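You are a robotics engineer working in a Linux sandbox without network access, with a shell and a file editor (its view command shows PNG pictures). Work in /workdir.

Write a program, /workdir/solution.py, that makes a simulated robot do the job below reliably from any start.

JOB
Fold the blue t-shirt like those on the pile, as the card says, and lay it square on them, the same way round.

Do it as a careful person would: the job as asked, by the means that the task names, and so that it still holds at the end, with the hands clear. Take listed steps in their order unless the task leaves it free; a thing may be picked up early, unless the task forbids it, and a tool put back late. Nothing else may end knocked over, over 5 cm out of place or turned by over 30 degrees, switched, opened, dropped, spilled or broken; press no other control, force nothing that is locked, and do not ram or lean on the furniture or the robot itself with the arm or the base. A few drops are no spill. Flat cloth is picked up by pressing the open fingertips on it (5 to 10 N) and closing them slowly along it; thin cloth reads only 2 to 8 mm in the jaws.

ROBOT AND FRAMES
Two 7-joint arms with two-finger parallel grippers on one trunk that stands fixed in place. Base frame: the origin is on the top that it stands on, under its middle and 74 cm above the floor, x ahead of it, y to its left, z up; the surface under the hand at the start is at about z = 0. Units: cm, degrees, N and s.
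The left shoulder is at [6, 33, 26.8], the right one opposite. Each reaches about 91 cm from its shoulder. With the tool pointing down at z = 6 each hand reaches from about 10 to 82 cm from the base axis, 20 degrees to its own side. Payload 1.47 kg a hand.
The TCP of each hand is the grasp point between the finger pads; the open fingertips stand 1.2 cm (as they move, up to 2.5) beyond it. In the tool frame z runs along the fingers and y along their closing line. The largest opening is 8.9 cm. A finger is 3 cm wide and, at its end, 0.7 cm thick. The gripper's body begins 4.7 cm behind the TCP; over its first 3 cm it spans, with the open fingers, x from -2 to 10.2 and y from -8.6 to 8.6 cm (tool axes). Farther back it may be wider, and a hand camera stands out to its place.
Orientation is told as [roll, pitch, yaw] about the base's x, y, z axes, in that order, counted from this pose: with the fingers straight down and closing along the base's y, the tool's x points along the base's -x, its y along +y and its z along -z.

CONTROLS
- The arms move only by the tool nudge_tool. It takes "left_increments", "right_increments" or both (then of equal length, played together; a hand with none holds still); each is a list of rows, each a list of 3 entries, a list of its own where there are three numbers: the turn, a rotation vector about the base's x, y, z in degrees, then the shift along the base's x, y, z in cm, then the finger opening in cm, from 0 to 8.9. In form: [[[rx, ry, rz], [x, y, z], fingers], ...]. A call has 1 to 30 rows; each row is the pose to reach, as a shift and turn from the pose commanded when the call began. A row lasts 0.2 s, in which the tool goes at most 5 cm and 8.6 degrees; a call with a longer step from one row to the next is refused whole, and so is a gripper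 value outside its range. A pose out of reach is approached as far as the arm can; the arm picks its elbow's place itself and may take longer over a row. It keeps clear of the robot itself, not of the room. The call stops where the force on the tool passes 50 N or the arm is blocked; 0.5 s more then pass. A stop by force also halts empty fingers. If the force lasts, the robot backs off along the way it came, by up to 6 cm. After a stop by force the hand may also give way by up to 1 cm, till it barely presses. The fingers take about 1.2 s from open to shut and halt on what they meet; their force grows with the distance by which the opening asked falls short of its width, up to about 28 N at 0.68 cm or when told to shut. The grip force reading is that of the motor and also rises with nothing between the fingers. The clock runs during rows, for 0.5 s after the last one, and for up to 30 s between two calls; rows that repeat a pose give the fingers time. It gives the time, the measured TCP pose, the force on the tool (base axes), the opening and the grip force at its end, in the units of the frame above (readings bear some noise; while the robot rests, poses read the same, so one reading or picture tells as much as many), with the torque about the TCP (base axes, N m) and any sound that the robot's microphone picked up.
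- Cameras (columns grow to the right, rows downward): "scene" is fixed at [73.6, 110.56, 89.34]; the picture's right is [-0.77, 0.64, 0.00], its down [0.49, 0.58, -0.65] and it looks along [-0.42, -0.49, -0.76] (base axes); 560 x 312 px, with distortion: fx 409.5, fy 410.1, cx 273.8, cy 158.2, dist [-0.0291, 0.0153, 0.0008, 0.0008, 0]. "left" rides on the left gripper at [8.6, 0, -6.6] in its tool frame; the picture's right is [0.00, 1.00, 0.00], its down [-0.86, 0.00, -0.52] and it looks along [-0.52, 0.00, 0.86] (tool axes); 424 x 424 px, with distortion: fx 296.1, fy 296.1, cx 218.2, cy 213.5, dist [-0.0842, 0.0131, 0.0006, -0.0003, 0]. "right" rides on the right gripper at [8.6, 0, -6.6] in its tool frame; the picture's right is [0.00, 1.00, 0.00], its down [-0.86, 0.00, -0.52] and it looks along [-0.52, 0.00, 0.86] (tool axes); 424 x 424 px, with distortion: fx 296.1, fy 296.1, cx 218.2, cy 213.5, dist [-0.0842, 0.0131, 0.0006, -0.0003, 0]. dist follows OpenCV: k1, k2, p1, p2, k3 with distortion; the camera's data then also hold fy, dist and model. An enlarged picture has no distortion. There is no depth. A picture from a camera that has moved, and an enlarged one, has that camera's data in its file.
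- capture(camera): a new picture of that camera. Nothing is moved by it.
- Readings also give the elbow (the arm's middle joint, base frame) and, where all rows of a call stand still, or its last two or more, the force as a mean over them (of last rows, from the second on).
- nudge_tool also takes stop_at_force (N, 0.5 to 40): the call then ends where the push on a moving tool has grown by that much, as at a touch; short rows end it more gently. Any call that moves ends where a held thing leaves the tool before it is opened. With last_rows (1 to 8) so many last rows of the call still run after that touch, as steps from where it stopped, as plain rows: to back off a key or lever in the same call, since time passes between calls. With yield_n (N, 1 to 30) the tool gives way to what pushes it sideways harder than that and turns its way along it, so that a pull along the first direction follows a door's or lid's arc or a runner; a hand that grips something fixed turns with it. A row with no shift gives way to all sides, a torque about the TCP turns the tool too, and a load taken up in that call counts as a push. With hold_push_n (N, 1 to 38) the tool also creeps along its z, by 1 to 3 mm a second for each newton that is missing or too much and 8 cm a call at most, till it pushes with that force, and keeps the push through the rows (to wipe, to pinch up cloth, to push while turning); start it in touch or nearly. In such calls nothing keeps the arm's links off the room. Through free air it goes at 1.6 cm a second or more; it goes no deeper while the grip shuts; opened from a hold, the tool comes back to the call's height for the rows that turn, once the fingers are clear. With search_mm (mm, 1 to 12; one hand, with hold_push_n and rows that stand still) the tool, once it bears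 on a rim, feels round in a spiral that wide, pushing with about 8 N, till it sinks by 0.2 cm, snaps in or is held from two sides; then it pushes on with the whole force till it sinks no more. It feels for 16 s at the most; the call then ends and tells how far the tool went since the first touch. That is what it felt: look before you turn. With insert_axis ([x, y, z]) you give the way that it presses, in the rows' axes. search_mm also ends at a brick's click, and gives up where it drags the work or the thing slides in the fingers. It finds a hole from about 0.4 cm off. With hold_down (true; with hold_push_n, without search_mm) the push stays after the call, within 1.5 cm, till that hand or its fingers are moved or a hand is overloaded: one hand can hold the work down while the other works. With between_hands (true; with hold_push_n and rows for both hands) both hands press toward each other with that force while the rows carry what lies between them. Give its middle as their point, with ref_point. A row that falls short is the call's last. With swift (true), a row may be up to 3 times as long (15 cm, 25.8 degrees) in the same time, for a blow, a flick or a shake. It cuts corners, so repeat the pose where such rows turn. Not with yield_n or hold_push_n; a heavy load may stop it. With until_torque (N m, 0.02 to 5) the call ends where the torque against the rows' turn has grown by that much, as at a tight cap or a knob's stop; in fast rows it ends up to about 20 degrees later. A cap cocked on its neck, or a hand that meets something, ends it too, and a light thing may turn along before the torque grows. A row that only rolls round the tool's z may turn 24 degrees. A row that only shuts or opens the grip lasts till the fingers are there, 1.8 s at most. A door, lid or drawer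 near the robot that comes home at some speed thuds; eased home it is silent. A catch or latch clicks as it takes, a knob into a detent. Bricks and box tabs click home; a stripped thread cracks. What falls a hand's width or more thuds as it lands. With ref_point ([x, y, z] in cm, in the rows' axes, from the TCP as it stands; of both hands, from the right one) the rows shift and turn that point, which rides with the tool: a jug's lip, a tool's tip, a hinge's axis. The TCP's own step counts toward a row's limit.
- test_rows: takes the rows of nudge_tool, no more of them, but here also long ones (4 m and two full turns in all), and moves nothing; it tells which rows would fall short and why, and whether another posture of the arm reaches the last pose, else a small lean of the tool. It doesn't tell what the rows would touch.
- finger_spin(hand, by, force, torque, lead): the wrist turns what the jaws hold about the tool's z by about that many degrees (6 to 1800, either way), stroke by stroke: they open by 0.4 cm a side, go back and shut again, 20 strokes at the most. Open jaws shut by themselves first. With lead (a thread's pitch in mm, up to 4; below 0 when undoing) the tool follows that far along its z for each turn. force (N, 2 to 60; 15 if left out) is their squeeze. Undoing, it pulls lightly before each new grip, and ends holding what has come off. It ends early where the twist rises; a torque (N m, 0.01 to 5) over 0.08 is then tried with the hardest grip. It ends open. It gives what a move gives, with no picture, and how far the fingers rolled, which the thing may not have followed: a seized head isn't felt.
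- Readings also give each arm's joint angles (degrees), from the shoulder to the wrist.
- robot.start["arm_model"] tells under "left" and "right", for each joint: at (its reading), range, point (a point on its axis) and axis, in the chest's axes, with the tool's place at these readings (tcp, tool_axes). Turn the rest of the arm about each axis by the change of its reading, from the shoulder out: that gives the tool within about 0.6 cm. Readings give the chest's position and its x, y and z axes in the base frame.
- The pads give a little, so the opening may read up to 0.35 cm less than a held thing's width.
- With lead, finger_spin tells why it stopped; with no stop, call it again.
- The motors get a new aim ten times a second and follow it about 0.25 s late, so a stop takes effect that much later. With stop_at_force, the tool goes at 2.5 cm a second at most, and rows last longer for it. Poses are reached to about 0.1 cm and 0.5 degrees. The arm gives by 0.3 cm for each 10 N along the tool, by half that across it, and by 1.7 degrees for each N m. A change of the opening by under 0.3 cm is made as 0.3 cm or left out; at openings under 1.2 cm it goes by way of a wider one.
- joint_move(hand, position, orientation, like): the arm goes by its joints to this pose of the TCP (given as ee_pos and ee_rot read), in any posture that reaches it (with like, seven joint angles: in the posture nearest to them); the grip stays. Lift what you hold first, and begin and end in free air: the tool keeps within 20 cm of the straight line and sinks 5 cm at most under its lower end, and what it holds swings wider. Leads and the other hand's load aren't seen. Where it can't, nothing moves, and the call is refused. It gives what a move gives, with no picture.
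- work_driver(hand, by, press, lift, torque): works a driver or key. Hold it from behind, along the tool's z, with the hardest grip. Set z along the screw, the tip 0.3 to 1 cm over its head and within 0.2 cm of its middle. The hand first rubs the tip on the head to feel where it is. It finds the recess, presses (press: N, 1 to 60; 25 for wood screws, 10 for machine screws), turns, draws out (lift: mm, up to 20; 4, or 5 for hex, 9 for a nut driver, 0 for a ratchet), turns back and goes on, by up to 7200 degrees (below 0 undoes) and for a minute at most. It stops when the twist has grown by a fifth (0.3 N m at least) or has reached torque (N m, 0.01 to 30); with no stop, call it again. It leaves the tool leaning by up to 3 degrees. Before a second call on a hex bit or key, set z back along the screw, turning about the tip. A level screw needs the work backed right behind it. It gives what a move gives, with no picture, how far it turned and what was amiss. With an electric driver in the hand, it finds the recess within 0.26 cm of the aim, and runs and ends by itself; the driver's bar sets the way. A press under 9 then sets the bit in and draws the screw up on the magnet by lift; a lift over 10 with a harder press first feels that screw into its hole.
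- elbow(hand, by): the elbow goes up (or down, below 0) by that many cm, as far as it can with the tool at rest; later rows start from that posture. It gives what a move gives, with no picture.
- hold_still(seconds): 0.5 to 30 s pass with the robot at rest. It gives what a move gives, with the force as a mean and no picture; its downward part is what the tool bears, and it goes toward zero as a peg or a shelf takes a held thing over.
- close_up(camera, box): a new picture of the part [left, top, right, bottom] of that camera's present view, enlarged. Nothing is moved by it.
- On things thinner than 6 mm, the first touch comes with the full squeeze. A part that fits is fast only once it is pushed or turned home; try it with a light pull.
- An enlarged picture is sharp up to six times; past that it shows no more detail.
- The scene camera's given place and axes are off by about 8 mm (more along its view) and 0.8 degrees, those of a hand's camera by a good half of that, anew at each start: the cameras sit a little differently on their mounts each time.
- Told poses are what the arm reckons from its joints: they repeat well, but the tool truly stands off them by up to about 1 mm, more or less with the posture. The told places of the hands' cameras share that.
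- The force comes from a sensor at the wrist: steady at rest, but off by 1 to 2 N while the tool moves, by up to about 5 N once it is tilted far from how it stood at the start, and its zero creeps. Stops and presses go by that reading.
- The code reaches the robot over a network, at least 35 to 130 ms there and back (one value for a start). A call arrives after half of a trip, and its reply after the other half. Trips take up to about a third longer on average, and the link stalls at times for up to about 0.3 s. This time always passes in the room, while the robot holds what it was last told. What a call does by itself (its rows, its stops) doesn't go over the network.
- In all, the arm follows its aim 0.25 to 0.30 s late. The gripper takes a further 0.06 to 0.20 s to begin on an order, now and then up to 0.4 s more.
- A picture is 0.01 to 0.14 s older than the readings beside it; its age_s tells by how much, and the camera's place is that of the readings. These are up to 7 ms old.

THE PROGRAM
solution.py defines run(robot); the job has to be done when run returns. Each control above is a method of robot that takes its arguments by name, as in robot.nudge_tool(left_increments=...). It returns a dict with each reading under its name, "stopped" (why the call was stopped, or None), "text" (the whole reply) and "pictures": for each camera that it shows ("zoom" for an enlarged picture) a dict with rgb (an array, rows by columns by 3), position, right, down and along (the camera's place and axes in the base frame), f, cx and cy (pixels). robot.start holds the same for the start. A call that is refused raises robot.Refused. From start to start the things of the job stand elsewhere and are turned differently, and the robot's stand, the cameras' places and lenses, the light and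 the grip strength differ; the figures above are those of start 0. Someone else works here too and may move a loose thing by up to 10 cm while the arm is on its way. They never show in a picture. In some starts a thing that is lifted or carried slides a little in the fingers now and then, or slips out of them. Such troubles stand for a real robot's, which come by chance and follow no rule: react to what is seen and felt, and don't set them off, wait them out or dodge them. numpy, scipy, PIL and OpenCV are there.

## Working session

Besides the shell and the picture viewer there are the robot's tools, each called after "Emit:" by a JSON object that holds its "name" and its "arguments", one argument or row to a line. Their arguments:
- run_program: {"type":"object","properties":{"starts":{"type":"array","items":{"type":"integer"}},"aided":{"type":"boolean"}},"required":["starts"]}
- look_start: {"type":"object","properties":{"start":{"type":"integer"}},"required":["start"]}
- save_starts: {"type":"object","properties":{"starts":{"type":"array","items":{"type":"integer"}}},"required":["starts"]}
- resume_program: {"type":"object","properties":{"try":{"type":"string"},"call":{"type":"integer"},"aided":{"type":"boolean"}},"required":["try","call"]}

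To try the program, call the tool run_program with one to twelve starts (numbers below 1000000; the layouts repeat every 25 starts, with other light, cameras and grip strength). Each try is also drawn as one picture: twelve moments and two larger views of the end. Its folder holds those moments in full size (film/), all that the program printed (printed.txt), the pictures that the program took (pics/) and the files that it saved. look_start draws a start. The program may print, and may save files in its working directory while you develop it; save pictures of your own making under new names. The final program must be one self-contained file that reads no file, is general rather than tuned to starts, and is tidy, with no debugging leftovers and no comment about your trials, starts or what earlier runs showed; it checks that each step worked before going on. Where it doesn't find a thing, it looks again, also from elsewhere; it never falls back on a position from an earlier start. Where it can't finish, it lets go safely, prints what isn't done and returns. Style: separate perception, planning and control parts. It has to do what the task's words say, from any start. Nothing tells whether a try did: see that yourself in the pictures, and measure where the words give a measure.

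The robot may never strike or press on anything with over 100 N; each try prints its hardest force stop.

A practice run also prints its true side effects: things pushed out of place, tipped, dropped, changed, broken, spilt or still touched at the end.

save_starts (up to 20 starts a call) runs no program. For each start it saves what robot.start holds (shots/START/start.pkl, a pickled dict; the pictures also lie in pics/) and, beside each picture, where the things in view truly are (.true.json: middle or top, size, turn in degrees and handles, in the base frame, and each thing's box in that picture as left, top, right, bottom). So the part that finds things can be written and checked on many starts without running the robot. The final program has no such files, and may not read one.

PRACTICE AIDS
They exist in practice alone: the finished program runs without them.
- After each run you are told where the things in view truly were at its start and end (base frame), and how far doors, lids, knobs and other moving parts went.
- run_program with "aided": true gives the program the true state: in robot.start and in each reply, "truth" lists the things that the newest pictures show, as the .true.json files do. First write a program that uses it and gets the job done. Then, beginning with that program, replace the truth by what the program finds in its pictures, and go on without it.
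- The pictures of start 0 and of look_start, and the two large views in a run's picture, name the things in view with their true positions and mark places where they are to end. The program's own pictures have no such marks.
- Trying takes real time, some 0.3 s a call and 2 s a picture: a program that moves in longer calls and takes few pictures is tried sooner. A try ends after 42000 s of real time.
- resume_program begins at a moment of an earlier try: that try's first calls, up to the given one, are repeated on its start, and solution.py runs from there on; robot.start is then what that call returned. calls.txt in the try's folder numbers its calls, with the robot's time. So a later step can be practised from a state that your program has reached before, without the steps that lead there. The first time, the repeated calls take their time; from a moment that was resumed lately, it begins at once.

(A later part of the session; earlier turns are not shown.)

```bash
cd /workdir; cat src/a_base.py src/b_sight.py
```

```text
import numpy as np
import cv2
from scipy import ndimage, optimize
from scipy.spatial.transform import Rotation

HANDS = ("left", "right")
UP = np.array([0.0, 0.0, 1.0])
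PILE_TOP = 3.9
PILE_HALF = np.array([18.3, 14.3])
PRINT_ON_PILE = np.array([2.1, -0.3])

# The open shirt: x across it from its middle line, y from the collar to the hem.
SHOULDER = np.array([13.7, 3.1])
SLEEVE_TIP = np.array([36.7, 15.0])
HEM_CORNER = np.array([23.7, 67.5])
SHOULDER_LINE = np.array([[0, 1.8], [4.0, 1.4], [7.7, 0.0], [10.0, 1.8], SHOULDER, [22.0, 5.9], SLEEVE_TIP])
PRINT_DEPTH = 19.0
SHOULDER_GRIP = np.array([15.0, 5.6])
FOLD_HALF = 14.2
FOLD_GRIP = 15.2
STRIP_WIDTH = 27.3
FOLD_LENGTH = 35.2
FOLD_LOSS = 7.5
FOLDED_SIZE = np.array([36.0, 29.0])

WIDE = 8.9
ATTEMPTS = 12
TIME_LIMIT = 2000.0
BED_LENGTH = 84.0
LOADING_GAP = 35.5
MAST_ROOM = 13.5
TAIL_DRAG = np.array([3.0, -30.0])


class Trouble(Exception):
    """A step did not work."""


class TimeUp(Exception):
    """The job has taken too long to try again."""


def unit(v):
    v = np.asarray(v, float)
    return v / (np.linalg.norm(v) + 1e-9)


def distance(a, b):
    return float(np.linalg.norm(np.asarray(a) - b))


def heading(degrees):
    return np.array([np.cos(np.radians(degrees)), np.sin(np.radians(degrees))])


def bearing(v):
    return float(np.degrees(np.arctan2(v[1], v[0])))


def wrap(degrees, period=360.0):
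    return (degrees + period / 2) % period - period / 2


def at(xy, z):
    return np.array([xy[0], xy[1], z], float)


def spin(degrees):
    return Rotation.from_euler("z", degrees, degrees=True)


class Placement:
    """A place and a turn in the table's plane."""

    def __init__(self, origin, angle):
        self.origin = np.asarray(origin, float)
        self.angle = float(angle)
        self.axes = np.array([heading(angle), heading(angle + 90)])

    def outer(self, points):
        return np.asarray(points, float) @ self.axes + self.origin

    def inner(self, points):
        return (np.asarray(points, float) - self.origin) @ self.axes.T

    def turned(self, degrees):
        return Placement(self.origin, self.angle + degrees)

    def toward(self, goal, share):
        return Placement(self.origin + share * (goal.origin - self.origin),
                         self.angle + share * wrap(goal.angle - self.angle))


# ---------------------------------------------------------------- perception

def balanced(rgb):
    """The picture without its colour cast, so that the pale table top comes out grey."""
    light = rgb.sum(-1)
    pale = np.median(rgb[light >= np.percentile(light, 70)], axis=0) + 1
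    return np.ascontiguousarray(rgb * pale.mean() / pale)


class Picture:
    """A camera picture with its geometry, turned into the working frame.

    The bias is how far the camera sees things shifted, toward the picture's top and left."""

    def __init__(self, data, to_frame, bias=(0.0, 0.0)):
        self.rgb = balanced(np.asarray(data["rgb"], np.float32))
        self.position = to_frame.apply(np.array(data["position"], float))
        self.axes = to_frame.apply(np.array([data["right"], data["down"], data["along"]], float))
        self.position -= spin(bearing(self.axes[0]) + 90).apply(at(bias, 0))
        self.focal = np.array([data["f"], data.get("fy", data["f"])], float)
        self.centre = np.array([data["cx"], data["cy"]], float)
        self.dist = np.array(data.get("dist", np.zeros(5)), float)

    def project(self, points):
        seen = (np.asarray(points, float) - self.position) @ self.axes.T
        depth = np.maximum(seen[..., 2], 1e-3)
        x, y = seen[..., 0] / depth, seen[..., 1] / depth
        r2 = np.minimum(x * x + y * y, 2.0)
        k1, k2, p1, p2, k3 = self.dist
        gain = 1 + r2 * (k1 + r2 * (k2 + r2 * k3))
        bent = np.stack([x * gain + 2 * p1 * x * y + p2 * (r2 + 2 * x * x),
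                         y * gain + p1 * (r2 + 2 * y * y) + 2 * p2 * x * y], -1)
        return np.where((r2 < 2.0)[..., None], bent * self.focal + self.centre, -1e4)

    def colours(self, points):
        """Colours at a grid of points; black where the picture does not show them."""
        pixels = self.project(points).astype(np.float32)
        return cv2.remap(self.rgb, pixels[..., 0], pixels[..., 1], cv2.INTER_LINEAR)


def lattice(x_range, y_range, step):
    xs, ys = np.arange(*x_range, step), np.arange(*y_range, step)
    return np.stack(np.meshgrid(xs, ys, indexing="ij"), -1)


def raised(xy, z):
    return np.concatenate([xy, np.broadcast_to(z, xy.shape[:-1])[..., None]], -1)


def blueness(rgb):
    return (rgb[..., 2] - rgb[..., 0]) / (rgb[..., 2] + rgb[..., 0] + 12.0)


def is_blue(rgb):
    return blueness(rgb) > 0.215


def is_yellow(rgb):
    return (blueness(rgb) < -0.25) & (rgb[..., 1] > 0.65 * rgb[..., 0])


def is_printed(rgb, cloth):
    """Where the colours are paler than those of the plain cloth."""
    plain = np.median(rgb[cloth], axis=0)
    return (blueness(rgb) < 0.68 * blueness(plain)) & (rgb[..., 0] > 1.15 * plain[0])


def robust_line(t, values, tolerance=0.4, steepest=0.3):
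    """Slope, offset and inlier count of the line that most of the samples lie on."""
    t, values = np.asarray(t, float), np.asarray(values, float)
    if len(t) < 8:
        return 0.0, 0.0, 0
    picks = np.linspace(0, len(t) - 1, min(len(t), 16)).astype(int)
    best = np.zeros(len(t), bool)
    for i in picks:
        for j in picks[picks > i]:
            slope = (values[j] - values[i]) / (t[j] - t[i] + 1e-9)
            near = abs(values - values[i] - slope * (t - t[i])) < tolerance
            if abs(slope) < steepest and near.sum() > best.sum():
                best = near
    if best.sum() < 4:
        return 0.0, 0.0, 0
    slope, offset = np.polyfit(t[best], values[best], 1)
    return slope, offset, int(best.sum())


def find_prints(rgb, xy, step):
    """Chest prints in a top view: origin on the yellow sign, x toward the lettering under it."""
    blue = is_blue(rgb)
    labels, count = ndimage.label(ndimage.binary_closing(is_yellow(rgb), iterations=2))
    prints = []
    for index in range(1, count + 1):
        sign = labels == index
        if not 12 < sign.sum() * step ** 2 < 45:
            continue
        middle = xy[sign].mean(0)
        radii = np.linalg.norm(xy - middle, axis=-1)
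        ring = (radii > 5) & (radii < 10)
        if blue[ring].mean() < 0.6:
            continue
        letters = xy[is_printed(rgb, ring & blue) & (radii < 10.5) & ~ndimage.binary_dilation(sign, iterations=3)]
        lines = [(abs(Placement(middle, angle).inner(letters) - [4.7, 0]) < [2.0, 9.0]).all(1)
                 for angle in range(0, 360, 5)]
        letters = letters[max(lines, key=np.sum)]
        if len(letters) * step ** 2 < 8:
            continue
        normal = np.linalg.eigh(np.cov(letters.T))[1][:, 0]
        prints.append(Placement(middle, bearing(normal * np.sign(normal @ (letters.mean(0) - middle)))))
    return prints


def side_of(picture, frame, outward, span, reach, height):
    """Turn and distance of a straight side of something blue, going outward from the frame's origin."""
    side = frame.turned(outward)
    grid = lattice(reach, span, 0.15)
    rgb = picture.colours(raised(side.outer(grid), height))
    bare = ~is_blue(rgb)
    first = bare.argmax(0)
    good = bare.any(0) & (first > 0)
    slope, offset, count = robust_line(grid[0, good, 1], grid[first[good], 0, 0], 0.3)
    return -np.degrees(np.arctan(slope)), offset, count / grid.shape[1]


def find_pile(picture, near=None):
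    """The top shirt of the pile: origin in its middle, x from the collar to the fold."""
    xy = lattice((-20, 110), (-70, 110), 0.3) if near is None else near + lattice((-30, 30), (-50, 50), 0.3)
    for mark in sorted(find_prints(picture.colours(raised(xy, PILE_TOP)), xy, 0.3), key=lambda m: -m.origin[1]):
        rough = Placement(mark.outer(-PRINT_ON_PILE), mark.angle)
        sides = [side_of(picture, rough, 90, (-14, 10), (10, 19), PILE_TOP),
                 side_of(picture, rough, -90, (-10, 14), (10, 19), PILE_TOP),
                 side_of(picture, rough, 0, (-11, 11), (13, 22), PILE_TOP)]
        turns = [turn for turn, _, share in sides if share > 0.5]
        if len(turns) >= 2:
            mark = Placement(mark.origin, mark.angle + np.mean(turns))
            return Placement(mark.outer(-PRINT_ON_PILE), mark.angle)
    return None


def find_edge(picture, frame, reach, span):
    """Where the pale table top ends in the frame's x direction: origin on that edge, x pointing off the table."""
    grid = lattice(reach, span, 0.25)
    rgb = picture.colours(raised(frame.outer(grid), 0.0))
    shown = ndimage.binary_erosion(rgb.sum(-1) > 0, iterations=9, border_value=1)
    rgb = cv2.GaussianBlur(rgb, (0, 0), 1.0)
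    light = rgb.sum(-1)
    usable = shown[4:-4] & (blueness(rgb[:-8]) < 0.14) & (blueness(rgb[8:]) < 0.28)
    drop = np.where(usable, (light[:-8] - light[8:]) / (light[:-8] + light[8:] + 1), 0) > 0.18
    steep = np.where(drop & (np.cumsum(np.cumsum(drop, 0) > 0, 0) < 10), light[3:-5] - light[5:-3], 0)
    good = steep.max(0) > 0
    slope, offset, count = robust_line(grid[0, good, 1], grid[steep.argmax(0)[good] + 4, 0, 0])
    if count < 50:
        return None
    return Placement(frame.outer([offset, 0]), frame.angle - np.degrees(np.arctan(slope)))


def free_run(picture, frame, reach):
    """How far the bare table top is seen to go on in the frame's x direction."""
    grid = lattice(reach, (-10, 10), 0.5)
    light = np.median(picture.colours(raised(frame.outer(grid), 0.0)).sum(-1), axis=1)
    beyond = np.append(light[:-1] < 0.78 * light[:4].mean(), True)
    return grid[beyond.argmax(), 0, 0]


def disc(radius):
    return cv2.getStructuringElement(cv2.MORPH_ELLIPSE, (2 * radius + 1, 2 * radius + 1))


class TopView:
    """What a picture shows of a stretch of the table, as seen from straight above."""

    STEP = 0.25

    def __init__(self, picture, edge, stretch, height):
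        self.xy = lattice((edge - 52, edge + 2), stretch, self.STEP)
        self.rgb = picture.colours(raised(self.xy, height))

    def cloth(self):
        """The largest blue thing."""
        blue = is_blue(self.rgb)
        if blue.any():
            blue = ndimage.binary_opening(blue & (self.rgb[..., 2] > 0.4 * np.median(self.rgb[blue, 2])), disc(1))
        labels, count = ndimage.label(ndimage.binary_closing(blue | is_yellow(self.rgb), disc(2)))
        sizes = np.bincount(labels.ravel())[1:]
        if count == 0 or sizes.max() * self.STEP ** 2 < 100:
            raise Trouble("the shirt is not in view")
        return Outline(self, ndimage.binary_fill_holes(labels == 1 + sizes.argmax()))


class Outline:
    """The shape of the shirt on the table."""

    def __init__(self, view, mask):
        self.view, self.mask = view, mask
        self.points = view.xy[mask]
        self.rim = view.xy[mask & ~ndimage.binary_erosion(mask)]
        self.depths = view.STEP * (ndimage.distance_transform_edt(mask) - ndimage.distance_transform_edt(~mask))

    def shows_print(self):
        """Whether any of the chest print shows; a folded sleeve may cover most of it."""
        return (is_printed(self.view.rgb, self.mask) & (self.depths > 3)).sum() * self.view.STEP ** 2 > 2.5

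    def chest_print(self):
        for mark in find_prints(self.view.rgb, self.view.xy, self.view.STEP):
            if self.depth([mark.origin])[0] > 5:
                return mark
        raise Trouble("the folded shirt does not show its front")

    def depth(self, points):
        """How far points lie inside the outline; below zero outside."""
        index = (np.asarray(points, float) - self.view.xy[0, 0]) / self.view.STEP
        return ndimage.map_coordinates(self.depths, np.moveaxis(index, -1, 0), order=1, mode="nearest")

    def inward(self, xy):
        """The way from that spot into the cloth."""
        nearest = np.argsort(np.linalg.norm(self.points - xy, axis=1))[:1200]
        return unit(self.points[nearest].mean(0) - xy)

    def corners(self, radius=4.5):
        """Points of the outline that stick out."""
        contours = cv2.findContours(self.mask.astype(np.uint8), cv2.RETR_EXTERNAL, cv2.CHAIN_APPROX_NONE)[0]
        columns, rows = max(contours, key=len)[:, 0].T
        window = disc(int(radius / self.view.STEP)).astype(np.float32)
        fills = cv2.filter2D(self.mask.astype(np.float32), -1, window / window.sum(),
                             borderType=cv2.BORDER_CONSTANT)[rows, columns]
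        found = []
        for index in np.argsort(fills):
            point = self.view.xy[rows[index], columns[index]]
            if found and fills[index] > 0.42:
                break
            if all(np.linalg.norm(point - other.origin) > radius for other in found):
                behind = self.points[np.linalg.norm(self.points - point, axis=1) < radius].mean(0)
                found.append(Corner(point, bearing(point - behind), 360 * fills[index]))
        return found

    def reach(self, frame, outward, span):
        """For lines side by side, how far the shirt reaches from the frame's origin in that direction."""
        grid = lattice((-10, 80), span, 0.25)
        inside = self.depth(frame.turned(outward).outer(grid)) > 0
        return grid[0, :, 1], np.where(inside, grid[..., 0], grid[0, 0, 0]).max(0)

    def extent(self, frame, outward, line):
        return float(np.median(self.reach(frame, outward, (line - 1, line + 1))[1]))

    def side(self, frame, outward, span):
        """The straight side in that direction: origin on it, x pointing away from the shirt."""
        slope, offset, count = robust_line(*self.reach(frame, outward, span), tolerance=0.8)
        if count == 0:
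            raise Trouble("the shirt has no straight side there")
        looking = frame.turned(outward)
        return Placement(looking.outer([offset, 0]), looking.angle - np.degrees(np.arctan(slope)))


class Corner(Placement):
    """A corner of the shirt's outline, with x pointing outward; its width is an angle."""

    def __init__(self, origin, angle, width):
        super().__init__(origin, angle)
        self.width = width


def along(line, spacing=1.0):
    lengths = np.concatenate([[0], np.cumsum(np.linalg.norm(np.diff(line, axis=0), axis=1))])
    steps = np.arange(0, lengths[-1], spacing)
    return np.stack([np.interp(steps, lengths, line[:, 0]), np.interp(steps, lengths, line[:, 1])], -1)


def find_hem(outline, beyond):
    """The two corners of a straight side as long as the hem that lies along the table, past that x."""
    corners = [corner for corner in outline.corners() if corner.origin[0] > beyond]
    pairs = [(a, b) for a in corners for b in corners
             if 38.5 < distance(a.origin, b.origin) < 52 and abs(bearing(b.origin - a.origin) - 90) < 25
             and abs(outline.depth(along(np.array([a.origin, b.origin])))).max() < 3.5]
    return min(pairs, key=lambda pair: pair[0].width + pair[1].width, default=None)


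def find_shoulder(outline, tip):
    """Place of the shirt if that corner is a sleeve's tip, with its shoulder and the collar lying flat before it."""
    seam = SLEEVE_TIP - SHOULDER
    ring = tip + np.linalg.norm(seam) * heading(np.arange(-75.0, -135.0, -0.5)).T
    turn = Placement([0, 0], bearing(tip - ring[(outline.depth(ring) > 0).argmax()]) - bearing(seam))
    shirt = Placement(tip - turn.outer(SLEEVE_TIP), turn.angle)
    return shirt if abs(outline.depth(shirt.outer(along(SHOULDER_LINE[1:])))).max() < 2.5 else None


def find_collar(outline, guess, widths):
    """Place of the shirt by its collar and shoulders, which show that far to either side, and the worst miss."""
    marks = np.concatenate([along(SHOULDER_LINE)[:0:-1] * [-1, 1], along(SHOULDER_LINE)])
    marks = marks[(marks[:, 0] > widths[0]) & (marks[:, 0] < widths[1])]

    def best_at(angle, origins):
        misses = abs(outline.depth(origins[:, None] + Placement([0, 0], angle).outer(marks)))
        costs = np.minimum(misses, 1.5).mean(1)
        return costs.min(), Placement(origins[costs.argmin()], angle), misses[costs.argmin()].max()

    for reach, turn in ((10.0, 16.0), (1.0, 2.0)):
        origins = guess.origin + lattice((-reach, reach), (-reach, reach), reach / 16).reshape(-1, 2)
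        _, guess, miss = min((best_at(guess.angle + offset, origins) for offset in np.linspace(-turn, turn, 17)),
                             key=lambda found: found[0])
    return guess, float(miss)


def find_sleeve_tip(outline, shirt, edge):
    """How far out and down the outer sleeve's tip lies. A square corner that overhangs the edge is told by its width."""
    points = shirt.inner(outline.points)
    points = points[points[:, 1] < 24]
    reach = points[:, 0].max()
    cap = points[points[:, 0] > reach - 3.0, 1]
    overhangs = shirt.outer([reach, cap.mean()])[0] > edge + 0.5
    return reach + overhangs * np.clip(np.ptp(cap) / 2 - 3.0, 0, 3), cap.mean()


def sideways_shift(before, after, strip, stretch):
    """How far that stretch of the strip has moved across between two pictures of a fixed camera; 0 if it is hidden."""
    grid = lattice((-24, 24), stretch, 0.2)
    half = len(grid) // 2

    def sides(picture):
        bare = ~ndimage.binary_closing(is_blue(picture.colours(raised(strip.outer(grid), 0.7))), np.ones((9, 1)))
        return 0.2 * np.array([-bare[half::-1].argmax(0), bare[half:].argmax(0)])

    first, second = sides(before), sides(after)
    inner, outer = second - first
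    shown = (abs(outer - inner) < 2.2) & (abs(first[1] - first[0] - 2 * FOLD_HALF) < 4)
    return float(np.median((inner + outer)[shown]) / 2) if shown.mean() > 0.2 else 0.0


class OpenShirt(Placement):
    """The shirt with its inner side folded in: origin in the middle of the collar, y toward the middle of the hem."""

    def __init__(self, outline, bed):
        self.outline = outline
        self.collar, self.miss = find_collar(outline, bed, (-11, 18))
        self.hem = outline.side(bed, 90, (-16, 4))
        outwardness = bed.inner(outline.points).sum(1)
        self.corner = outline.points[outwardness > outwardness.max() - 0.5].mean(0)
        super().__init__(self.collar.origin, bearing(self.corner - self.collar.origin) - bearing(HEM_CORNER))
        self.skew = distance(self.inner(self.corner), HEM_CORNER)

    def lies_true(self):
        """Whether the hem's corner and all of the inner fold lie where they should."""
        inner = [self.outline.extent(self, 180, -down) for down in range(8, 62, 4)]
        return self.skew < 4 and FOLD_HALF - 2 < min(inner) and max(inner) < FOLD_HALF + 1.6


class Strip(Placement):
    """The shirt with both sides folded in: origin in the middle of the collar, y toward the middle of the hem."""

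    def __init__(self, outline, bed):
        self.outline = outline
        self.collar, self.miss = find_collar(outline, bed, (-10, 9))
        down = bed.inner(outline.points)[:, 1]
        self.hem = outline.points[abs(down - down.max() + 8) < 3].mean(0)
        super().__init__(self.collar.origin, bearing(self.hem - self.collar.origin) - 90)

    def sides(self, downs):
        """How far the inner and the outer side lie from the middle line, that far down from the collar."""
        return np.array([[self.outline.extent(self, 180, -down), self.outline.extent(self, 0, down)] for down in downs])


class Parcel(Placement):
    """The folded shirt: origin in its middle, x from the collar to the fold."""

    def __init__(self, outline):
        mark = outline.chest_print()

        def box(frame):
            return np.percentile(frame.inner(outline.rim), [0.5, 99.5], axis=0)

        frame = min((mark.turned(turn) for turn in np.arange(-10, 10, 0.5)),
                    key=lambda frame: np.percentile(abs(frame.inner(outline.rim)[:, None] - box(frame)).min((1, 2)), 65))
        low, high = box(frame)
        super().__init__(frame.outer((low + high) / 2), frame.angle)
        self.size = high - low
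        self.outline = outline
        self.mark = Placement(self.inner(mark.origin), mark.angle - self.angle)

    def shows_collar(self):
        """Whether both points of the collar lie as far from the chest print as on a flat shirt."""
        chest = Placement(self.outer(self.mark.origin), self.angle + self.mark.angle)
        return min(self.outline.reach(chest, 180, span)[1].max() for span in ((-9, -5), (5, 9))) > PRINT_DEPTH - 2.5

    def bulge(self):
        """By how much any part sticks out beyond the general line of its side, or the hem from under the shoulders."""
        reaches = [self.outline.reach(self, outward, (-half, half))[1]
                   for outward, half in ((0, 12), (90, 14), (-90, 14))]
        bulges = [np.percentile(reach, 96) - np.median(reach) for reach in reaches]
        for side in (1, -1):
            shoulder, *hem = [self.outline.extent(self, 90 * side, side * (self.size[0] / 2 - down))
                              for down in (4.6, 10, 12)]
            bulges.append(max(hem) - shoulder)
        return max(bulges)

    def placed_on(self, pile, stack):
        """Where it lies in the outline of the stack, which it makes up together with that of the pile."""
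        mark = stack.chest_print()
        turn = Placement([0, 0], mark.angle - self.mark.angle)
        guess = np.array([*(mark.origin - turn.outer(self.mark.origin)), turn.angle])

        def misses(change):
            pose = guess + change
            own = self.outline.depth(self.outer(Placement(pose[:2], pose[2]).inner(stack.rim)))
            return np.append(np.maximum(own, pile.depth(stack.rim)), change * [2.0, 2.0, 0.5])

        pose = guess + optimize.least_squares(misses, np.zeros(3), loss="soft_l1").x
        return Placement(pose[:2], pose[2])
```

```bash
cd /workdir; cat src/c_plan.py src/d_control.py
```

```text
# ------------------------------------------------------------------ planning

class Aim:
    """Where a hand's shut fingertips go. Yaw is the side that its camera stands out to;
    lean points to where the wrist stands and is as long as the tilt in degrees."""

    FIELDS = ("tip", "yaw", "opening", "lean")

    def __init__(self, tip=None, yaw=None, opening=None, lean=None):
        self.tip = None if tip is None else np.asarray(tip, float)
        self.lean = None if lean is None else np.zeros(2) + lean
        self.yaw, self.opening = yaw, opening

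    def after(self, last):
        return Aim(*[getattr(last if getattr(self, name) is None else self, name) for name in self.FIELDS])

    def toward(self, other, share):
        return Aim(*[(1 - share) * getattr(self, name) + share * getattr(other, name) for name in self.FIELDS])


def both(left, right, **pace):
    return {"left": left, "right": right, **pace}


def other(hand):
    return HANDS[1 - HANDS.index(hand)]


def excess(amount):
    return max(0.0, float(amount))


class Site:
    """The table, with x toward its front edge and y along that edge toward the pile and on to the table's end."""

    def __init__(self, edge, end, pile, shoulders):
        self.edge, self.end = edge, end
        self.home = self.pile = pile
        self.shoulders = {hand: shoulders[hand][:2] for hand in HANDS}
        self.mast = -0.25 * (self.shoulders["left"] + self.shoulders["right"])
        self.feet = np.array([self.mast, *self.shoulders.values()])
        self.bed = self.plan_bed()
        self.clearing = self.plan_clearing()
        self.stand = self.plan_stand()
        self.parking = self.plan_parking()

    def crowding(self, hand, xy):
        """By how much a hand there lacks room from the robot itself."""
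        limits = ((self.shoulders[hand], 21.0), (self.shoulders[other(hand)], 15.0), (self.mast, MAST_ROOM))
        return sum(excess(limit - distance(xy, centre)) for centre, limit in limits)

    def room(self, points):
        """How near the robot's feet come to those points."""
        return np.linalg.norm(np.reshape(points, (-1, 1, 2)) - self.feet, axis=-1).min()

    def rubbing(self, line):
        return excess(7.0 - self.room(along(line)))

    def plan_bed(self):
        """Where the open shirt lies: along the table's edge, the collar away from the pile."""
        def cost(bed):
            spots = (("right", (-13, 6)), ("right", (12, 0)), ("left", (-13, 65)), ("left", (-12.5, 4)))
            rubbing = self.rubbing(bed.outer([[-FOLD_HALF - 1, 2], [-FOLD_HALF - 1, HEM_CORNER[1]]]))
            return (3 * sum(self.crowding(hand, bed.outer(spot)) for hand, spot in spots) + 12 * rubbing
                    + 2.5 * bed.origin[0] + 0.1 * abs(bed.origin[1] + BED_LENGTH - self.home.origin[1]))

        return min((Placement([self.edge - inset, y], 0) for inset in np.arange(23.5, 26.1, 0.5)
                    for y in np.arange(min(12.0, self.end - BED_LENGTH - 3), -30, -0.5)), key=cost)

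    def plan_parking(self):
        """Where the pile waits while the shirt needs the room."""
        clear = self.bed.origin[1] + BED_LENGTH
        if self.home.origin[1] > clear + 1:
            return self.home
        lane = max(self.home.origin[0] + 0.7, self.loading(self.stand).origin[0])
        return Placement([lane, min(clear + 3.5, self.end - 3)], 0)

    def plan_clearing(self):
        """Where the shirt is lifted by the right hand and its tail is within the left one's reach."""
        def cost(spot):
            return (self.crowding("left", spot - [10, 0]) + self.crowding("right", spot + TAIL_DRAG)
                    + excess(distance(spot, self.shoulders["right"]) - 66) + excess(spot[1] - self.bed.origin[1] - 48)
                    + 0.1 * abs(spot[1] - self.bed.origin[1] - 37))

        return min((np.array([self.edge - 20, y]) for y in range(-10, 60)), key=cost)

    def plan_stand(self):
        """Where the folded shirt lies ready, so that both hands can draw it onto the pile beside it."""
        def cost(stand):
            pile = self.loading(stand)
            stretch = excess(distance(pile.outer([15.5, 12]), self.shoulders["right"]) - 76)
            rubbing = (self.rubbing(stand.outer([[-18, 8], [-18, -8], [-15, -14.5], [18, -14.5]]))
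                       + self.rubbing(pile.outer([[-19.5, -14], [-19.5, 30]])))
            crowding = (self.crowding("right", stand.outer([3, -4])) + self.crowding("left", stand.outer([-9, 12]))
                        + self.crowding("left", pile.outer([-7, 12])))
            shift = pile.origin - self.home.origin
            return (stretch + 4 * (rubbing + crowding + excess(0.7 - shift[0])) + 0.5 * excess(shift[0] - 2)
                    + 0.1 * abs(shift[1]) + 0.15 * abs(pile.angle - self.home.angle))

        return min((Placement([self.edge - inset, y], angle) for inset in np.arange(18.5, 25)
                    for y in range(-20, 25) for angle in (0, 3, 6)), key=cost)

    @staticmethod
    def loading(parcel):
        """Where the pile has to be for a folded shirt that lies there."""
        return Placement(parcel.outer([0, LOADING_GAP]), parcel.angle)

    @property
    def pile_start(self):
        return self.pile.outer(PILE_HALF * [[1, -1], [-1, -1]])[:, 1].min()

    def free_spot(self):
        """Where there is room to put the shirt down."""
        return np.array([self.edge - 21, min(self.clearing[1] - 5, self.pile_start - 19)])

    def floor(self, xy):
        """The highest thing that fingers can meet there."""
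        return PILE_TOP if (abs(self.pile.inner(xy[:2])) - PILE_HALF).max() < 2.0 else 0.0

    def above(self, xy, height):
        return at(xy, self.floor(xy) + height)

    def rest(self, hand):
        """Where a hand waits, out of the other's way."""
        x, y = self.shoulders[hand]
        tip = [x + 22, y + 42, 46] if hand == "left" else [x + 31, min(y + 4, self.stand.origin[1] - 26), 35]
        return Aim(tip, 45, WIDE, 0)

    @staticmethod
    def lookout(xy, height, yaw=0.0):
        """Where the left hand's camera looks down on that spot."""
        return Aim(at(xy, height), yaw, WIDE, -18 * heading(yaw))

    def overview(self, hand):
        """Where that hand's camera sees all of the open shirt."""
        if hand == "left":
            return Aim([self.edge - 21, self.bed.origin[1] + 40, 56], 0, WIDE, [-18, 7])
        return Aim([self.edge - 21, self.bed.origin[1] + 22, 52], 0, WIDE, [-18, -14])

    def grip(self, hand, xy, closing, opening=3.5):
        """A pinch on the table with the fingers closing along that bearing and the camera away from the arm."""
        xy = np.array([min(xy[0], self.edge - 1.7 - abs(heading(closing)[0])), xy[1]])
        outward = bearing(xy - self.shoulders[hand]) - (20 if hand == "right" else 0)
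        return Aim(self.above(xy, 0), outward + wrap(closing + 90 - outward, 180), opening, 0)

    def corner_grip(self, hand, corner, closing=None):
        return self.grip(hand, corner.outer([-1.9, 0]), corner.angle if closing is None else closing, 4.0)


def loose_end(outline, site):
    """The corner of a heap that most clearly is an end of the shirt."""
    return min(outline.corners(3.0), key=lambda corner: corner.width + 90 * (corner.origin[0] > site.edge - 1))


def tail_end(outline):
    """The corner that trailed last; of two that lie about as far, the one farther in on the table."""
    corners = outline.corners()
    farthest = max(corners, key=lambda corner: corner.origin[1])
    rivals = [corner for corner in corners if corner.origin[1] > farthest.origin[1] - 9 and corner.width < 135]
    return min(rivals + [farthest], key=lambda corner: corner.origin[0])


def holding_up(site, width, slope=0.0):
    """The hands that far apart before the table's edge, the line between them rising to the left by that angle."""
    run, rise = width / 2 * heading(slope)
    middle = np.array([site.edge + 3, site.bed.origin[1] + 39, 56 - 0.6 * rise])
    return both(Aim(middle + [0, run, rise], 90, lean=0), Aim(middle - [0, run, rise], 90 - slope, lean=0))


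def laying_path(site, span, overreach):
    """Held by a shoulder and the hem, the shirt hangs out before the table and is then drawn onto it over the edge.

    The overreach is how much farther out from the shirt's middle the hem is held; that part is laid back over it."""
    def held(x, z, hem=(0.0, 1.0), lean=0.0, **pace):
        y = site.bed.origin[1] + SHOULDER_GRIP[1]
        out, rise = overreach * np.array(hem)
        return both(Aim([x + out, y + np.sqrt(span ** 2 - out ** 2 - rise ** 2), z + rise], 90, lean=[lean, 0]),
                    Aim([x, y, z], 90, lean=0), **pace)

    fold = site.bed.origin[0] - FOLD_HALF + 1.5
    path = [held(site.edge + 8, 50), {"rows": 3}, held(site.edge + 7, 22), held(site.edge + 4, 5),
            held(fold + 8, 4.5, (0, 1.4), 8, speed=15), held(fold, 2.0, (0, 1.8), 14, speed=12)]
    if overreach:
        path += [held(fold, 1.8, hem, lean, speed=12) for hem, lean in (((0, 1), 14), ((0.6, 0.6), 7), ((0.85, 0.1), 0))]
    return path


def fold_line_ends(shirt):
    """Where the outer fold line meets the hem and the shoulder, just inside the cloth."""
    across = shirt.hem.inner(shirt.corner)[1] + HEM_CORNER[0] - FOLD_GRIP
    return both(shirt.hem.outer([shirt.outline.extent(shirt.hem, 0, across) - 1.9, across]),
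                shirt.collar.outer([FOLD_GRIP, 1.9 - shirt.outline.extent(shirt.collar, -90, FOLD_GRIP)]))


def turning_over(shirt, spots, folds):
    """Arcs that take the held spots of the shirt over its outer fold line."""
    path = []
    for angle in (50, 90, 130, 180):
        station = {"speed": 15.0, "rows": 3}
        for hand, (across, down) in spots.items():
            flap = (across - folds[hand] - 0.8) * heading(angle)
            station[hand] = Aim(at(shirt.outer([folds[hand] + 0.8 + flap[0], down]), max(2.2, 0.9 * flap[1] + 0.7)))
        path.append(station)
    return path


def rolling_over(shirt, spot, tip):
    """A low arc that takes the sleeve, held at that spot short of its tip, over the outer fold line."""
    across, down = spot
    end = 0.8 * (tip - across) - 5.4
    return [{"right": Aim(at(shirt.outer([across + share * (end - across), down]), height)), "speed": 13.0}
            for share, height in ((0.08, 6), (0.4, 10), (0.72, 9), (0.94, 5.5), (1.0, 3))]


def turning_path(site, start, goal):
    """Places on the folded shirt's way, with its turn made clear of the robot's feet and the table's edge."""
    def cost(spot):
        return (excess(31 - site.room(spot)) + 0.5 * excess(spot[0] - site.edge + 23)
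                + 0.1 * (distance(start.origin, spot) + distance(spot, goal.origin)))

    spot = min(goal.origin + lattice((-8, 1), (0, 40), 1.0).reshape(-1, 2), key=cost)
    if abs(wrap(goal.angle - start.angle)) < 20:
        return [start, start.toward(goal, 1.0)]
    turning = [Placement(spot, start.toward(goal, share).angle) for share in (0.05, 0.35, 0.7, 1.04)]
    return [start, *turning, Placement(goal.origin, turning[-1].angle)]


def next_push(site):
    """The side of the pile to push on, as the way from its middle to that side, and how far to move it."""
    pile = site.pile
    shift = pile.inner(site.home.origin)
    axis = int(abs(shift[1]) > min(3.0, abs(shift[0])))
    shift[1 - axis] = np.clip(shift[1 - axis], -0.15 * abs(shift[axis]), 0.15 * abs(shift[axis]))
    side = -np.sign(shift[axis]) * PILE_HALF[axis] * pile.axes[axis]
    shift = shift @ pile.axes
    if site.rubbing(pile.outer(-PILE_HALF) + np.array([[0, 0], shift])):
        shift[0] = max(shift[0], 0.0)
    return side, shift


def shoulder_spots(site, strip):
    """Where the hands take the strip by its shoulders: as near its sides as the robot's mast allows."""
    def spot(across):
        return np.array([across, 1.9 - strip.outline.extent(strip, -90, across)])

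    inner, outer = strip.sides([7])[0] - [1.9, 1.6]
    shift = min(np.arange(0, 2.6, 0.25),
                key=lambda shift: excess(MAST_ROOM - distance(strip.outer(spot(shift - inner)), site.mast)))
    return both(spot(shift - inner), spot(outer))


def folding_line(site, strip, middle, travel):
    """Where the lifted shoulders are drawn back to, so that the hands can carry them all the way over."""
    def cost(line):
        inner, outer = line.outer([[-FOLD_HALF, 0], [FOLD_HALF, 0]])
        left, right = site.shoulders["left"], site.shoulders["right"]
        onward = travel * line.axes[1]
        crowding = (excess(7.5 - distance(inner, site.mast)) + excess(14 - distance(inner, right))
                    + excess(16 - distance(outer, right)))
        strain = excess(distance(outer + onward, right) - 74) + excess(20.5 - distance(inner + onward, left))
        return 4 * crowding + strain + 0.3 * abs(line.origin - middle).sum()

    origins = [middle + [x, y] @ strip.axes for x in range(0, 6) for y in range(-32, 0)]
    return min((Placement(origin, bearing(strip.hem - origin) - 90) for origin in origins), key=cost)


def two_handed(frame, spots, height, lean, speed):
    """Both hands at their spots in that frame, leaning along its y."""
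    return {**{hand: Aim(at(frame.outer(spot), height), frame.angle, lean=lean * frame.axes[1])
               for hand, spot in spots.items()}, "speed": speed}


def drawing_back(start, line, spots):
    """The shoulders are raised, drawn taut and taken back to the folding line."""
    taut = {hand: spot * [1.03, 1] for hand, spot in spots.items()}
    return [two_handed(start, taut, 5, 10, 12), two_handed(start.toward(line, 0.1), taut, 15, 45, 12),
            two_handed(line, taut, 17, 45, 12)]


def carrying_over(site, line, spots, travel):
    """The shoulders go over to the hem, so high that the half that lies on the table is not dragged along."""
    def held(gone, height, lean, speed):
        turned = {hand: spot * [1, 1 - 2 * gone / travel] + [0, gone] for hand, spot in spots.items()}
        return two_handed(line, turned, height, lean, speed)

    landing = 25 if line.inner(site.shoulders["left"])[1] < travel else 8
    return [held(12, 17, 65, 18), held(travel - 26, 17.5, 35, 18), held(travel - 8.5, 18.5, landing, 18), {"rows": 2},
            held(travel - 2.5, 10, landing, 12), held(travel, 2, landing, 12)]


def stroking_collar(parcel, height):
    """Two fingertips side by side brush from the chest out over the collar."""
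    def aim(beyond, z):
        return {"left": Aim(at(parcel.outer(parcel.mark.origin - [beyond, 0]), z), parcel.angle + 180, 6.5, 0)}

    return [aim(5, 12), aim(5, 5), *[{**aim(beyond, height), "speed": 9.0} for beyond in (8, 20)], aim(21, 12)]


def towing(parcel, pile, spots):
    """The held side is raised so high that little of the shirt rubs on the pile, and is laid on the pile's far side.

    The goal allows for how the cloth shifts as the fingers let go."""
    goal = Placement(pile.outer([-0.8, -0.8]), pile.angle - 2.8)

    def short_of_goal(back):
        return Placement(goal.outer([0, -back]), goal.angle)

    places = ((parcel, 8), (parcel.toward(goal, 0.25), 17), (parcel.toward(goal, 0.55), 19),
              (short_of_goal(5.8), 18), (short_of_goal(1.8), 11), (goal, PILE_TOP + 2.2))
    return [two_handed(frame, spots, height, 8, 13) for frame, height in places]


# ------------------------------------------------------------------- control

class Arms:
    """Both arms, moved by their fingertips in the working frame."""

    FINGER = 2.5
    HAND_LENGTH = 27.2
    WRIST_OFFSET = 7.6
    WRIST_RANGE = (19.0, 62.5)

    def __init__(self, robot):
        self.robot = robot
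        self.state = robot.start
        self.model = robot.start["arm_model"]
        self.aims = {}
        self.camera_bias = {}
        self.set_frame(0.0)

    def set_frame(self, angle):
        for aim in self.aims.values():
            aim.tip = spin(self.angle - angle).apply(aim.tip)
            aim.lean = spin(self.angle - angle).apply(at(aim.lean, 0))[:2]
            aim.yaw += self.angle - angle
        self.angle = angle
        self.to_base = spin(angle)
        chest = np.array(self.state["chest position"])
        self.shoulders = {hand: spin(-angle).apply(chest + self.model[hand]["point"][0]) for hand in HANDS}

    def call(self, name, **arguments):
        try:
            reply = getattr(self.robot, name)(**arguments)
        except self.robot.Refused as refusal:
            raise Trouble(f"{name} was refused: {refusal}")
        if "left_ee_pos" in reply:
            self.state = reply
        return reply

    def picture(self, camera):
        data = self.call("capture", camera=camera)["pictures"][camera]
        return Picture(data, self.to_base.inv(), self.camera_bias.get(camera, (0.0, 0.0)))

    def measured(self, hand):
        return (np.array(self.state[hand + "_ee_pos"], float),
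                Rotation.from_euler("xyz", self.state[hand + "_ee_rot"], degrees=True))

    def tip(self, hand):
        position, turn = self.measured(hand)
        return self.to_base.inv().apply(position - self.FINGER * turn.apply(UP))

    def force(self, hand):
        return self.to_base.inv().apply(self.state[hand + "_wrist_force"])

    def holds(self, hand, thickness=0.09):
        return self.aims[hand].opening == 0 and self.state[hand + "_opening"] > thickness

    def contorted(self, hand):
        angles = self.state[hand + "_joint angles"]
        return max(abs(angles[2]), abs(angles[4])) > 25

    def azimuth(self, hand, xy):
        return bearing(self.to_base.apply(at(xy, 0) - self.shoulders[hand])) - self.angle

    def leaning(self, hand, aim):
        """The hand's turn: as asked, but leaning as far as the arm's reach and the trunk demand."""
        turn = Rotation.from_rotvec(np.cross(UP, at(aim.lean, 0)), degrees=True) * spin(aim.yaw + 180)
        ahead = at(heading(-self.angle), 0)
        own_side = self.to_base.apply(aim.tip)[1] * (1 if hand == "left" else -1)
        lacking = np.interp(own_side, (-3, 4), (15, 7)) - (aim.tip + self.HAND_LENGTH * turn.apply(UP)) @ ahead
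        crowding = np.clip(lacking / self.HAND_LENGTH, 0, 0.7)
        turn = Rotation.from_rotvec(np.cross(UP, ahead) * np.arcsin(crowding)) * turn
        offset = aim.tip - self.shoulders[hand]
        hinge = np.cross(unit(at(offset, 0)), UP)
        angles = np.radians(np.arange(-40, 110, 0.5))
        backs = Rotation.from_rotvec(angles[:, None] * hinge).apply(turn.apply(UP))
        wrists = offset + self.HAND_LENGTH * backs + self.WRIST_OFFSET * np.cross(hinge, backs)
        stretch = np.linalg.norm(wrists, axis=1)
        excess = np.maximum(0, np.maximum(self.WRIST_RANGE[0] - stretch, stretch - self.WRIST_RANGE[1]))
        excess += np.maximum(0, 12.0 - wrists @ unit(at(offset, 0)))
        return Rotation.from_rotvec(angles[np.argmin(excess + 5.0 * abs(angles))] * hinge) * turn

    def levelled(self, hand, aim):
        """The aim, turned as little as it takes for both fingertips of a leaning hand to touch."""
        def cost(yaw):
            tilt = abs(self.leaning(hand, Aim(yaw=yaw, lean=0).after(aim)).apply([0, 1, 0])[2])
            return 1000 * max(0.0, tilt - 0.1) + abs(yaw - aim.yaw)

        return Aim(yaw=min(aim.yaw + np.arange(-90, 91, 10), key=cost)).after(aim)

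    def pose(self, hand, aim):
        turn = self.to_base * self.leaning(hand, aim)
        return self.to_base.apply(aim.tip) + self.FINGER * turn.apply(UP), turn

    def swing(self, hand, aim):
        """Take an empty hand there by its joints, elbow up and wrist in the middle of its range."""
        position, turn = self.pose(hand, aim)
        sense = np.sign(self.model[hand]["axis"][0][2])
        azimuth = self.azimuth(hand, aim.tip)
        like = [sense * (azimuth + self.angle), -15, 0, 90, 0, 80, sense * wrap(azimuth - aim.yaw)]
        self.call("joint_move", hand=hand, position=position.tolist(),
                  orientation=turn.as_euler("xyz", degrees=True).tolist(), like=[float(q) for q in like])
        self.aims[hand] = aim

    def relax(self, hand, aim=None):
        """Bring the arm into its usual posture, where it stands or at that aim, if it finds a way there."""
        try:
            self.swing(hand, aim or self.aims[hand])
        except Trouble:
            pass

    def leg(self, starts, goals, speed, least_rows):
        """Position, turn and aim of each hand, row by row from the starts to the goals."""
        longest = max(np.linalg.norm(goals[hand].tip - starts[hand].tip) for hand in goals)
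        count = max(least_rows, int(np.ceil(longest / (0.2 * speed))))

        def poses(share):
            aims = {hand: starts[hand].toward(goals[hand], share) for hand in goals}
            return {hand: (*self.pose(hand, aim), aim) for hand, aim in aims.items()}

        rows, last = [], poses(0.0)
        for index in range(1, count + 1):
            following = poses(index / count)
            turns = {hand: (following[hand][1] * last[hand][1].inv()).as_rotvec() for hand in goals}
            parts = int(np.ceil(max(max(np.linalg.norm(following[hand][0] - last[hand][0]) / 4.8,
                                        np.degrees(np.linalg.norm(turns[hand])) / 8.0, 0.1) for hand in goals)))
            for share in np.arange(1, parts + 1) / parts:
                rows.append({hand: ((1 - share) * last[hand][0] + share * following[hand][0],
                                    Rotation.from_rotvec(share * turns[hand]) * last[hand][1],
                                    following[hand][2]) for hand in goals})
            last = following
        return rows

    def move(self, *stations, **options):
        """Go through the stations: dicts of an Aim for each hand that moves, with speed (cm/s) or rows."""
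        hands = [hand for hand in HANDS if any(hand in station for station in stations)]
        aims, rows = {hand: self.aims[hand] for hand in hands}, []
        for station in stations:
            goals = {hand: station.get(hand, Aim()).after(aims[hand]) for hand in hands}
            rows += self.leg(aims, goals, station.get("speed", 22.0), station.get("rows", 1))
            aims = goals
        origins = {hand: self.measured(hand) for hand in hands}
        stopped = None
        while rows and not stopped:
            rows = self.lead_in(origins, rows[0]) + rows
            batch, rows = rows[:30], rows[30:]
            increments = {hand + "_increments": [
                [(row[hand][1] * origins[hand][1].inv()).as_rotvec(degrees=True).tolist(),
                 (row[hand][0] - origins[hand][0]).tolist(), float(np.clip(row[hand][2].opening, 0, WIDE))]
                for row in batch] for hand in hands}
            stopped = self.call("nudge_tool", **increments, **options)["stopped"]
            for hand in hands:
                on_track = distance(self.measured(hand)[0], batch[-1][hand][0]) < 0.8
                origins[hand] = batch[-1][hand][:2] if on_track else self.measured(hand)
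                if stopped:
                    aims[hand] = Aim(opening=aims[hand].opening).after(self.reached(hand, batch))
        for hand in hands:
            astray = stopped or distance(self.tip(hand), aims[hand].tip) > 1.5
            self.aims[hand] = Aim(self.tip(hand)).after(aims[hand]) if astray else aims[hand]
        return stopped

    def reached(self, hand, rows):
        """The aim of the row at which the hand stands."""
        position, turn = self.measured(hand)
        return min((row[hand] for row in rows),
                   key=lambda pose: distance(pose[0], position) + 20 * (pose[1] * turn.inv()).magnitude())[2]

    @staticmethod
    def lead_in(origins, row):
        """Rows that bridge the gap if the hands stand too far from the first row."""
        turns = {hand: (row[hand][1] * turn.inv()).as_rotvec() for hand, (_, turn) in origins.items()}
        parts = int(np.ceil(max(max(np.linalg.norm(row[hand][0] - origins[hand][0]) / 4.98,
                                    np.degrees(np.linalg.norm(turns[hand])) / 8.55) for hand in origins)))
        return [{hand: (position + (row[hand][0] - position) * index / parts,
                        Rotation.from_rotvec(turns[hand] * index / parts) * turn, row[hand][2])
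                 for hand, (position, turn) in origins.items()} for index in range(1, parts)]
```

```bash
cd /workdir; cat dev/dbg.py dev/f2.py dev/f1.py dev/mk.sh dev/lg.sh dev/tv.py dev/pv.py; ls dev
```

```text
# ---- development only
import time, pickle, json, os, traceback
np.set_printoptions(precision=1,suppress=True,linewidth=200)
def log(*a): print(*a,file=open('log.txt','a'))
_call=Arms.call
DEV={}
def _dcall(s,name,**k):
    t=time.time(); s.n=getattr(s,'n',0)+1; DEV['arms']=s
    try: r=_call(s,name,**k)
    except Trouble as e:
        log(f'#{s.n} REFUSED',e); raise
    if name in('capture','close_up'):
        out=[]
        for th in r.get('truth') or []:
            if th['name']=='blue t-shirt':
                s.P=P=s.to_base.inv().apply(np.array(th['own_corners']+[th['neck']])); out+=['TRUTH',*P,'C',*s.to_base.inv().apply(np.array(th['corners']))[:,:2],'open',th['lies_open'],'top',th['top_z'],{k:v for k,v in th.items() if k not in('name','centre','corners','top_z','own_corners','lies_open','neck','box')} or '']
            elif th['name'].startswith('folded') and th['centre'][2]>2: out+=['PILE',s.to_base.inv().apply(th['centre'])[:2],round(wrap(th['yaw']-90-s.angle,180),1)]
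        log(f"#{s.n} pic {k.get('camera')}",*out)
    else:
        extra=[l for l in r['text'].split('\n') if 'reach' in l or 'short' in l or 'sound' in l or 'heard' in l]
        log(f"#{s.n} {name[:5]} real {time.time()-t:.0f} t={s.state['clock']}",*[f"| {h[0]} {s.tip(h)} F{s.force(h)} o{s.state[h+'_opening']} q{[int(q) for q in s.state[h+'_joint angles']]}" for h in HANDS if h+'_increments' in k or k.get('hand')==h],(r.get('stopped') or '')[:110],*extra)
    return r
Arms.call=_dcall
def fmt(o):
    if isinstance(o,Placement): return f"<{o.origin} {o.angle:.1f} {getattr(o,'size','')}{round(getattr(o,'width',0)) or ''}>"
    if isinstance(o,Aim): return f"Aim({o.tip} y{o.yaw and round(o.yaw)})"
    if isinstance(o,(tuple,list)): return '('+' '.join(fmt(x) for x in o)+')'
    if isinstance(o,dict): return ' '.join(k[0]+':'+fmt(v) for k,v in o.items())
    if isinstance(o,float): return f'{o:.1f}'
    return str(o) if isinstance(o,(str,int,np.ndarray)) else ''
def enc(o):
    if isinstance(o,dict): return {k:enc(v) for k,v in o.items()}
    if isinstance(o,list): return [enc(v) for v in o]
    if type(o).__name__ in globals() and hasattr(o,'__dict__') and not isinstance(o,Rotation): return ('@'+type(o).__name__,enc(o.__dict__))
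    return o
def dec(o):
    if isinstance(o,tuple) and len(o)==2 and isinstance(o[0],str) and o[0][0]=='@':
        x=object.__new__(globals()[o[0][1:]]); x.__dict__.update(dec(o[1])); return x
    if isinstance(o,dict): return {k:dec(v) for k,v in o.items()}
    if isinstance(o,list): return [dec(v) for v in o]
    return o
def _wrap(name,f,job=False):
    def g(*a,**k):
        if job:
            j=a[0]; n=getattr(j.arms,'n',0); log('>>',name,fmt(a[1:])); DEV['step']=name if name not in('pinch','look','slide') else DEV.get('step')
            if name not in('pinch','look','slide'): pickle.dump(enc(dict(angle=j.arms.angle,aims=j.arms.aims,site=j.site,n=n,bias=j.arms.camera_bias)),open(f'ck_{n:03d}_{name}.pkl','wb'))
        try: r=f(*a,**k)
        except Exception as e:
            log('!!',name,repr(e)[:150]); raise
        if fmt(r): log('  =',name,fmt(r))
        if name in('open_out','fold_outer_side'): prof(r)
        return r
    return g
for _n in list(vars(Job)):
    if _n[0]!='_' and callable(getattr(Job,_n)) and _n not in('go','carry','touch','release','look','view_from','mind_time','look_at_pile','look_at_stack','held_spots','look_at_heap','withdraw'): setattr(Job,_n,_wrap(_n,getattr(Job,_n),True))
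for _n in 'find_pile find_edge find_collar loose_end tail_end find_hem find_shoulder folding_line free_run sideways_shift next_push find_sleeve_tip'.split():
    if _n in globals(): globals()[_n]=_wrap(_n,globals()[_n])
_pi=Parcel.__init__
def _dpi(p,o): _pi(p,o); log('  parcel',fmt(p),'mark',fmt(p.mark),'collar',p.shows_collar())
Parcel.__init__=_dpi
Parcel.bulge=_wrap('bulge',Parcel.bulge)
Parcel.placed_on=_wrap('placed_on',Parcel.placed_on)
_shirt=TopView.cloth
def _dshirt(v,*a,**k):
    o=None
    try: o=_shirt(v,*a,**k); return o
    finally:
        A=DEV['arms']; np.savez_compressed(f"top_{A.n:03d}_{DEV['step']}.npz",rgb=v.rgb.astype(np.uint8),o=v.xy[0,0],mask=o.mask if o else is_blue(v.rgb),P=getattr(A,'P',np.zeros((0,3))))
TopView.cloth=_dshirt
_carry=Job.carry
def _dcarry(j,*st,**k):
    try: _carry(j,*st,**k)
    finally:
        if DEV['step'] in FILM: j.arms.picture('scene')
Job.carry=_dcarry
FILM=('stack',);FILM0=('turn_over','lay_out','fold_outer_side','fold_outer_sleeve','fold_across','stack_by_fold','stack_by_sides','stack')
def restore(job,d,ck):
    import glob
    c=dec(pickle.load(open(f'/workdir/runs/{d}/{ck}.pkl','rb')))
    job.arms.set_frame(c['angle']); job.arms.aims=c['aims']; job.site=c['site']; job.arms.camera_bias=c.get('bias',{'left':np.array([0.8,0])}); job.arms.n=c['n']; DEV['arms']=job.arms
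def prof(s):
    vs=range(6,66,6); sd=Strip.sides(s,vs); log('  frame',fmt(s),'miss',round(s.miss,1),'len',s.outline.extent(s,90,0),'corner',s.inner(s.corner) if hasattr(s,'corner') else ''); log('  inner',sd[:,0]); log('  outer',sd[:,1]); log('  width',sd.sum(1)); return s
def check(j):
    DEV['step']='check'; s=j.site
    TopView(j.view_from(Site.lookout(s.pile.origin,50)),s.edge,s.pile.origin[1]+np.array([-40,30]),4.5).cloth()
ATTEMPTS=2; TIME_LIMIT=720
_run=run
_survey=Job.survey
def _s(j):
    _survey(j); s=j.site; log('site',s.edge,fmt(s.pile),fmt(s.bed)); log('end',s.end,'park',fmt(s.parking),'clear',s.clearing,'stand',fmt(s.stand),'bias',j.arms.camera_bias)
    rng=np.random.default_rng(int(s.edge*1e4))
    if rng.random()<0.6:
        log('SHUFFLE')
        try:
            j.slide_pile(s.parking); o=j.look_at_heap(); p=o.rim[rng.integers(len(o.rim))]
            j.take_end(Corner(p,bearing(-o.inward(p)),120))
        except Trouble as e: log(e)
        j.put_down()
Job.survey=_s
def run(robot):
    log(time.ctime())
    try: _run(robot)
    except Exception: log(traceback.format_exc()[-900:])
    DEV['arms'].picture('scene'); log('END',time.ctime())
ATTEMPTS=3; TIME_LIMIT=420
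_run=run
_survey=Job.survey
def _s(j):
    _survey(j); s=j.site; log('site',s.edge,fmt(s.pile),fmt(s.bed)); log('end',s.end,'park',fmt(s.parking),'clear',s.clearing,'stand',fmt(s.stand),'bias',j.arms.camera_bias)
Job.survey=_s
def run(robot):
    log(time.ctime())
    try: _run(robot)
    except Exception: log(traceback.format_exc()[-900:])
    DEV['arms'].picture('scene'); log('END',time.ctime())
#!/bin/bash
cd /workdir
cat src/[a-e]_*.py dev/dbg.py $1 > solution.py
python -c "exec(open('solution.py').read())"; python -m pyflakes solution.py 2>/dev/null; date
#!/bin/bash
sed -e 's/ q\[[^]]*\]//g' -e 's/stopped in row \([0-9]*\) (\([a-z]*\) hand): the force on the tool changed.*/TOUCH/' -e 's/  */ /g' -e 's/\[ /[/g' -e 's/ \]/]/g' -e 's/nudge real/n/' /workdir/runs/$1/log.txt | cut -c1-${2:-200}
# tv.py COLS SCALE PATTERN RUNS : top views with outlines and true corners
from lib import *
import types
cols,k,pat=int(sys.argv[1]),float(sys.argv[2]),sys.argv[3]; ims=[];names=[]
for d in [x for g in sys.argv[4:] for x in sorted(glob.glob('/workdir/runs/'+g))]:
    m=re.search(r'site .*> <\[ *(\S+) +(\S+?) *\]',open(d+'/log.txt').read()); y0=float(m.group(2)) if m else 6
    for f in sorted(glob.glob(d+'/top_*.npz')):
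        if not re.search(pat,os.path.basename(f)): continue
        z=np.load(f); v=types.SimpleNamespace(rgb=z['rgb'].astype(float),STEP=0.25); h,w=v.rgb.shape[:2]
        v.xy=lattice((0,h*.25),(0,w*.25),.25)+z['o']; yr=(y0-10,y0+80)
        if w<290: yr=(v.xy[0,0,1],v.xy[0,-1,1])
        D=Draw(v,yr,k); D.outline(types.SimpleNamespace(mask=z['mask']))
        for p,t in zip(z['P'],['hA','hB','tB','tA','n']): D.dot(p,(255,255,255),t,2)
        ims.append(D.im); names.append(d.split('start')[-1]+' '+os.path.basename(f)[4:-4])
mont(ims,cols,'/workdir/v/a.png',names)
# pv.py RUN COLS [camera] : the run's pictures, with v/a.png in front
import sys,glob,cv2
from mont import mont
fs=sorted(glob.glob(f'/workdir/runs/{sys.argv[1]}/pics/*_{sys.argv[3] if len(sys.argv)>3 else "scene"}.png'))[1:]
if len(sys.argv)>4: fs=fs[-int(sys.argv[4]):]
mont([cv2.convertScaleAbs(cv2.imread(f),alpha=1.3) for f in fs],int(sys.argv[2]),'/workdir/v/b.png',[f.split('/')[-1] for f in fs])
bb.py
col.py
dbg.py
e1.py
e2.py
e3.py
e4.py
e5.py
e6.py
e7.py
ed.py
f1.py
f2.py
g1.py
g2.py
g3.py
geo.py
hv.py
job0.py
k1.py
k2.py
lay25.py
leans.py
lg.sh
lib.py
lib0.py
mk.sh
mock.py
mont.py
ov.py
p1.py
pv.py
r1.py
rect.py
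sc.py
sh.py
sites.py
sn.py
t1.py
t2.py
t3.py
t4.py
tops.py
tr.py
tv.py
```

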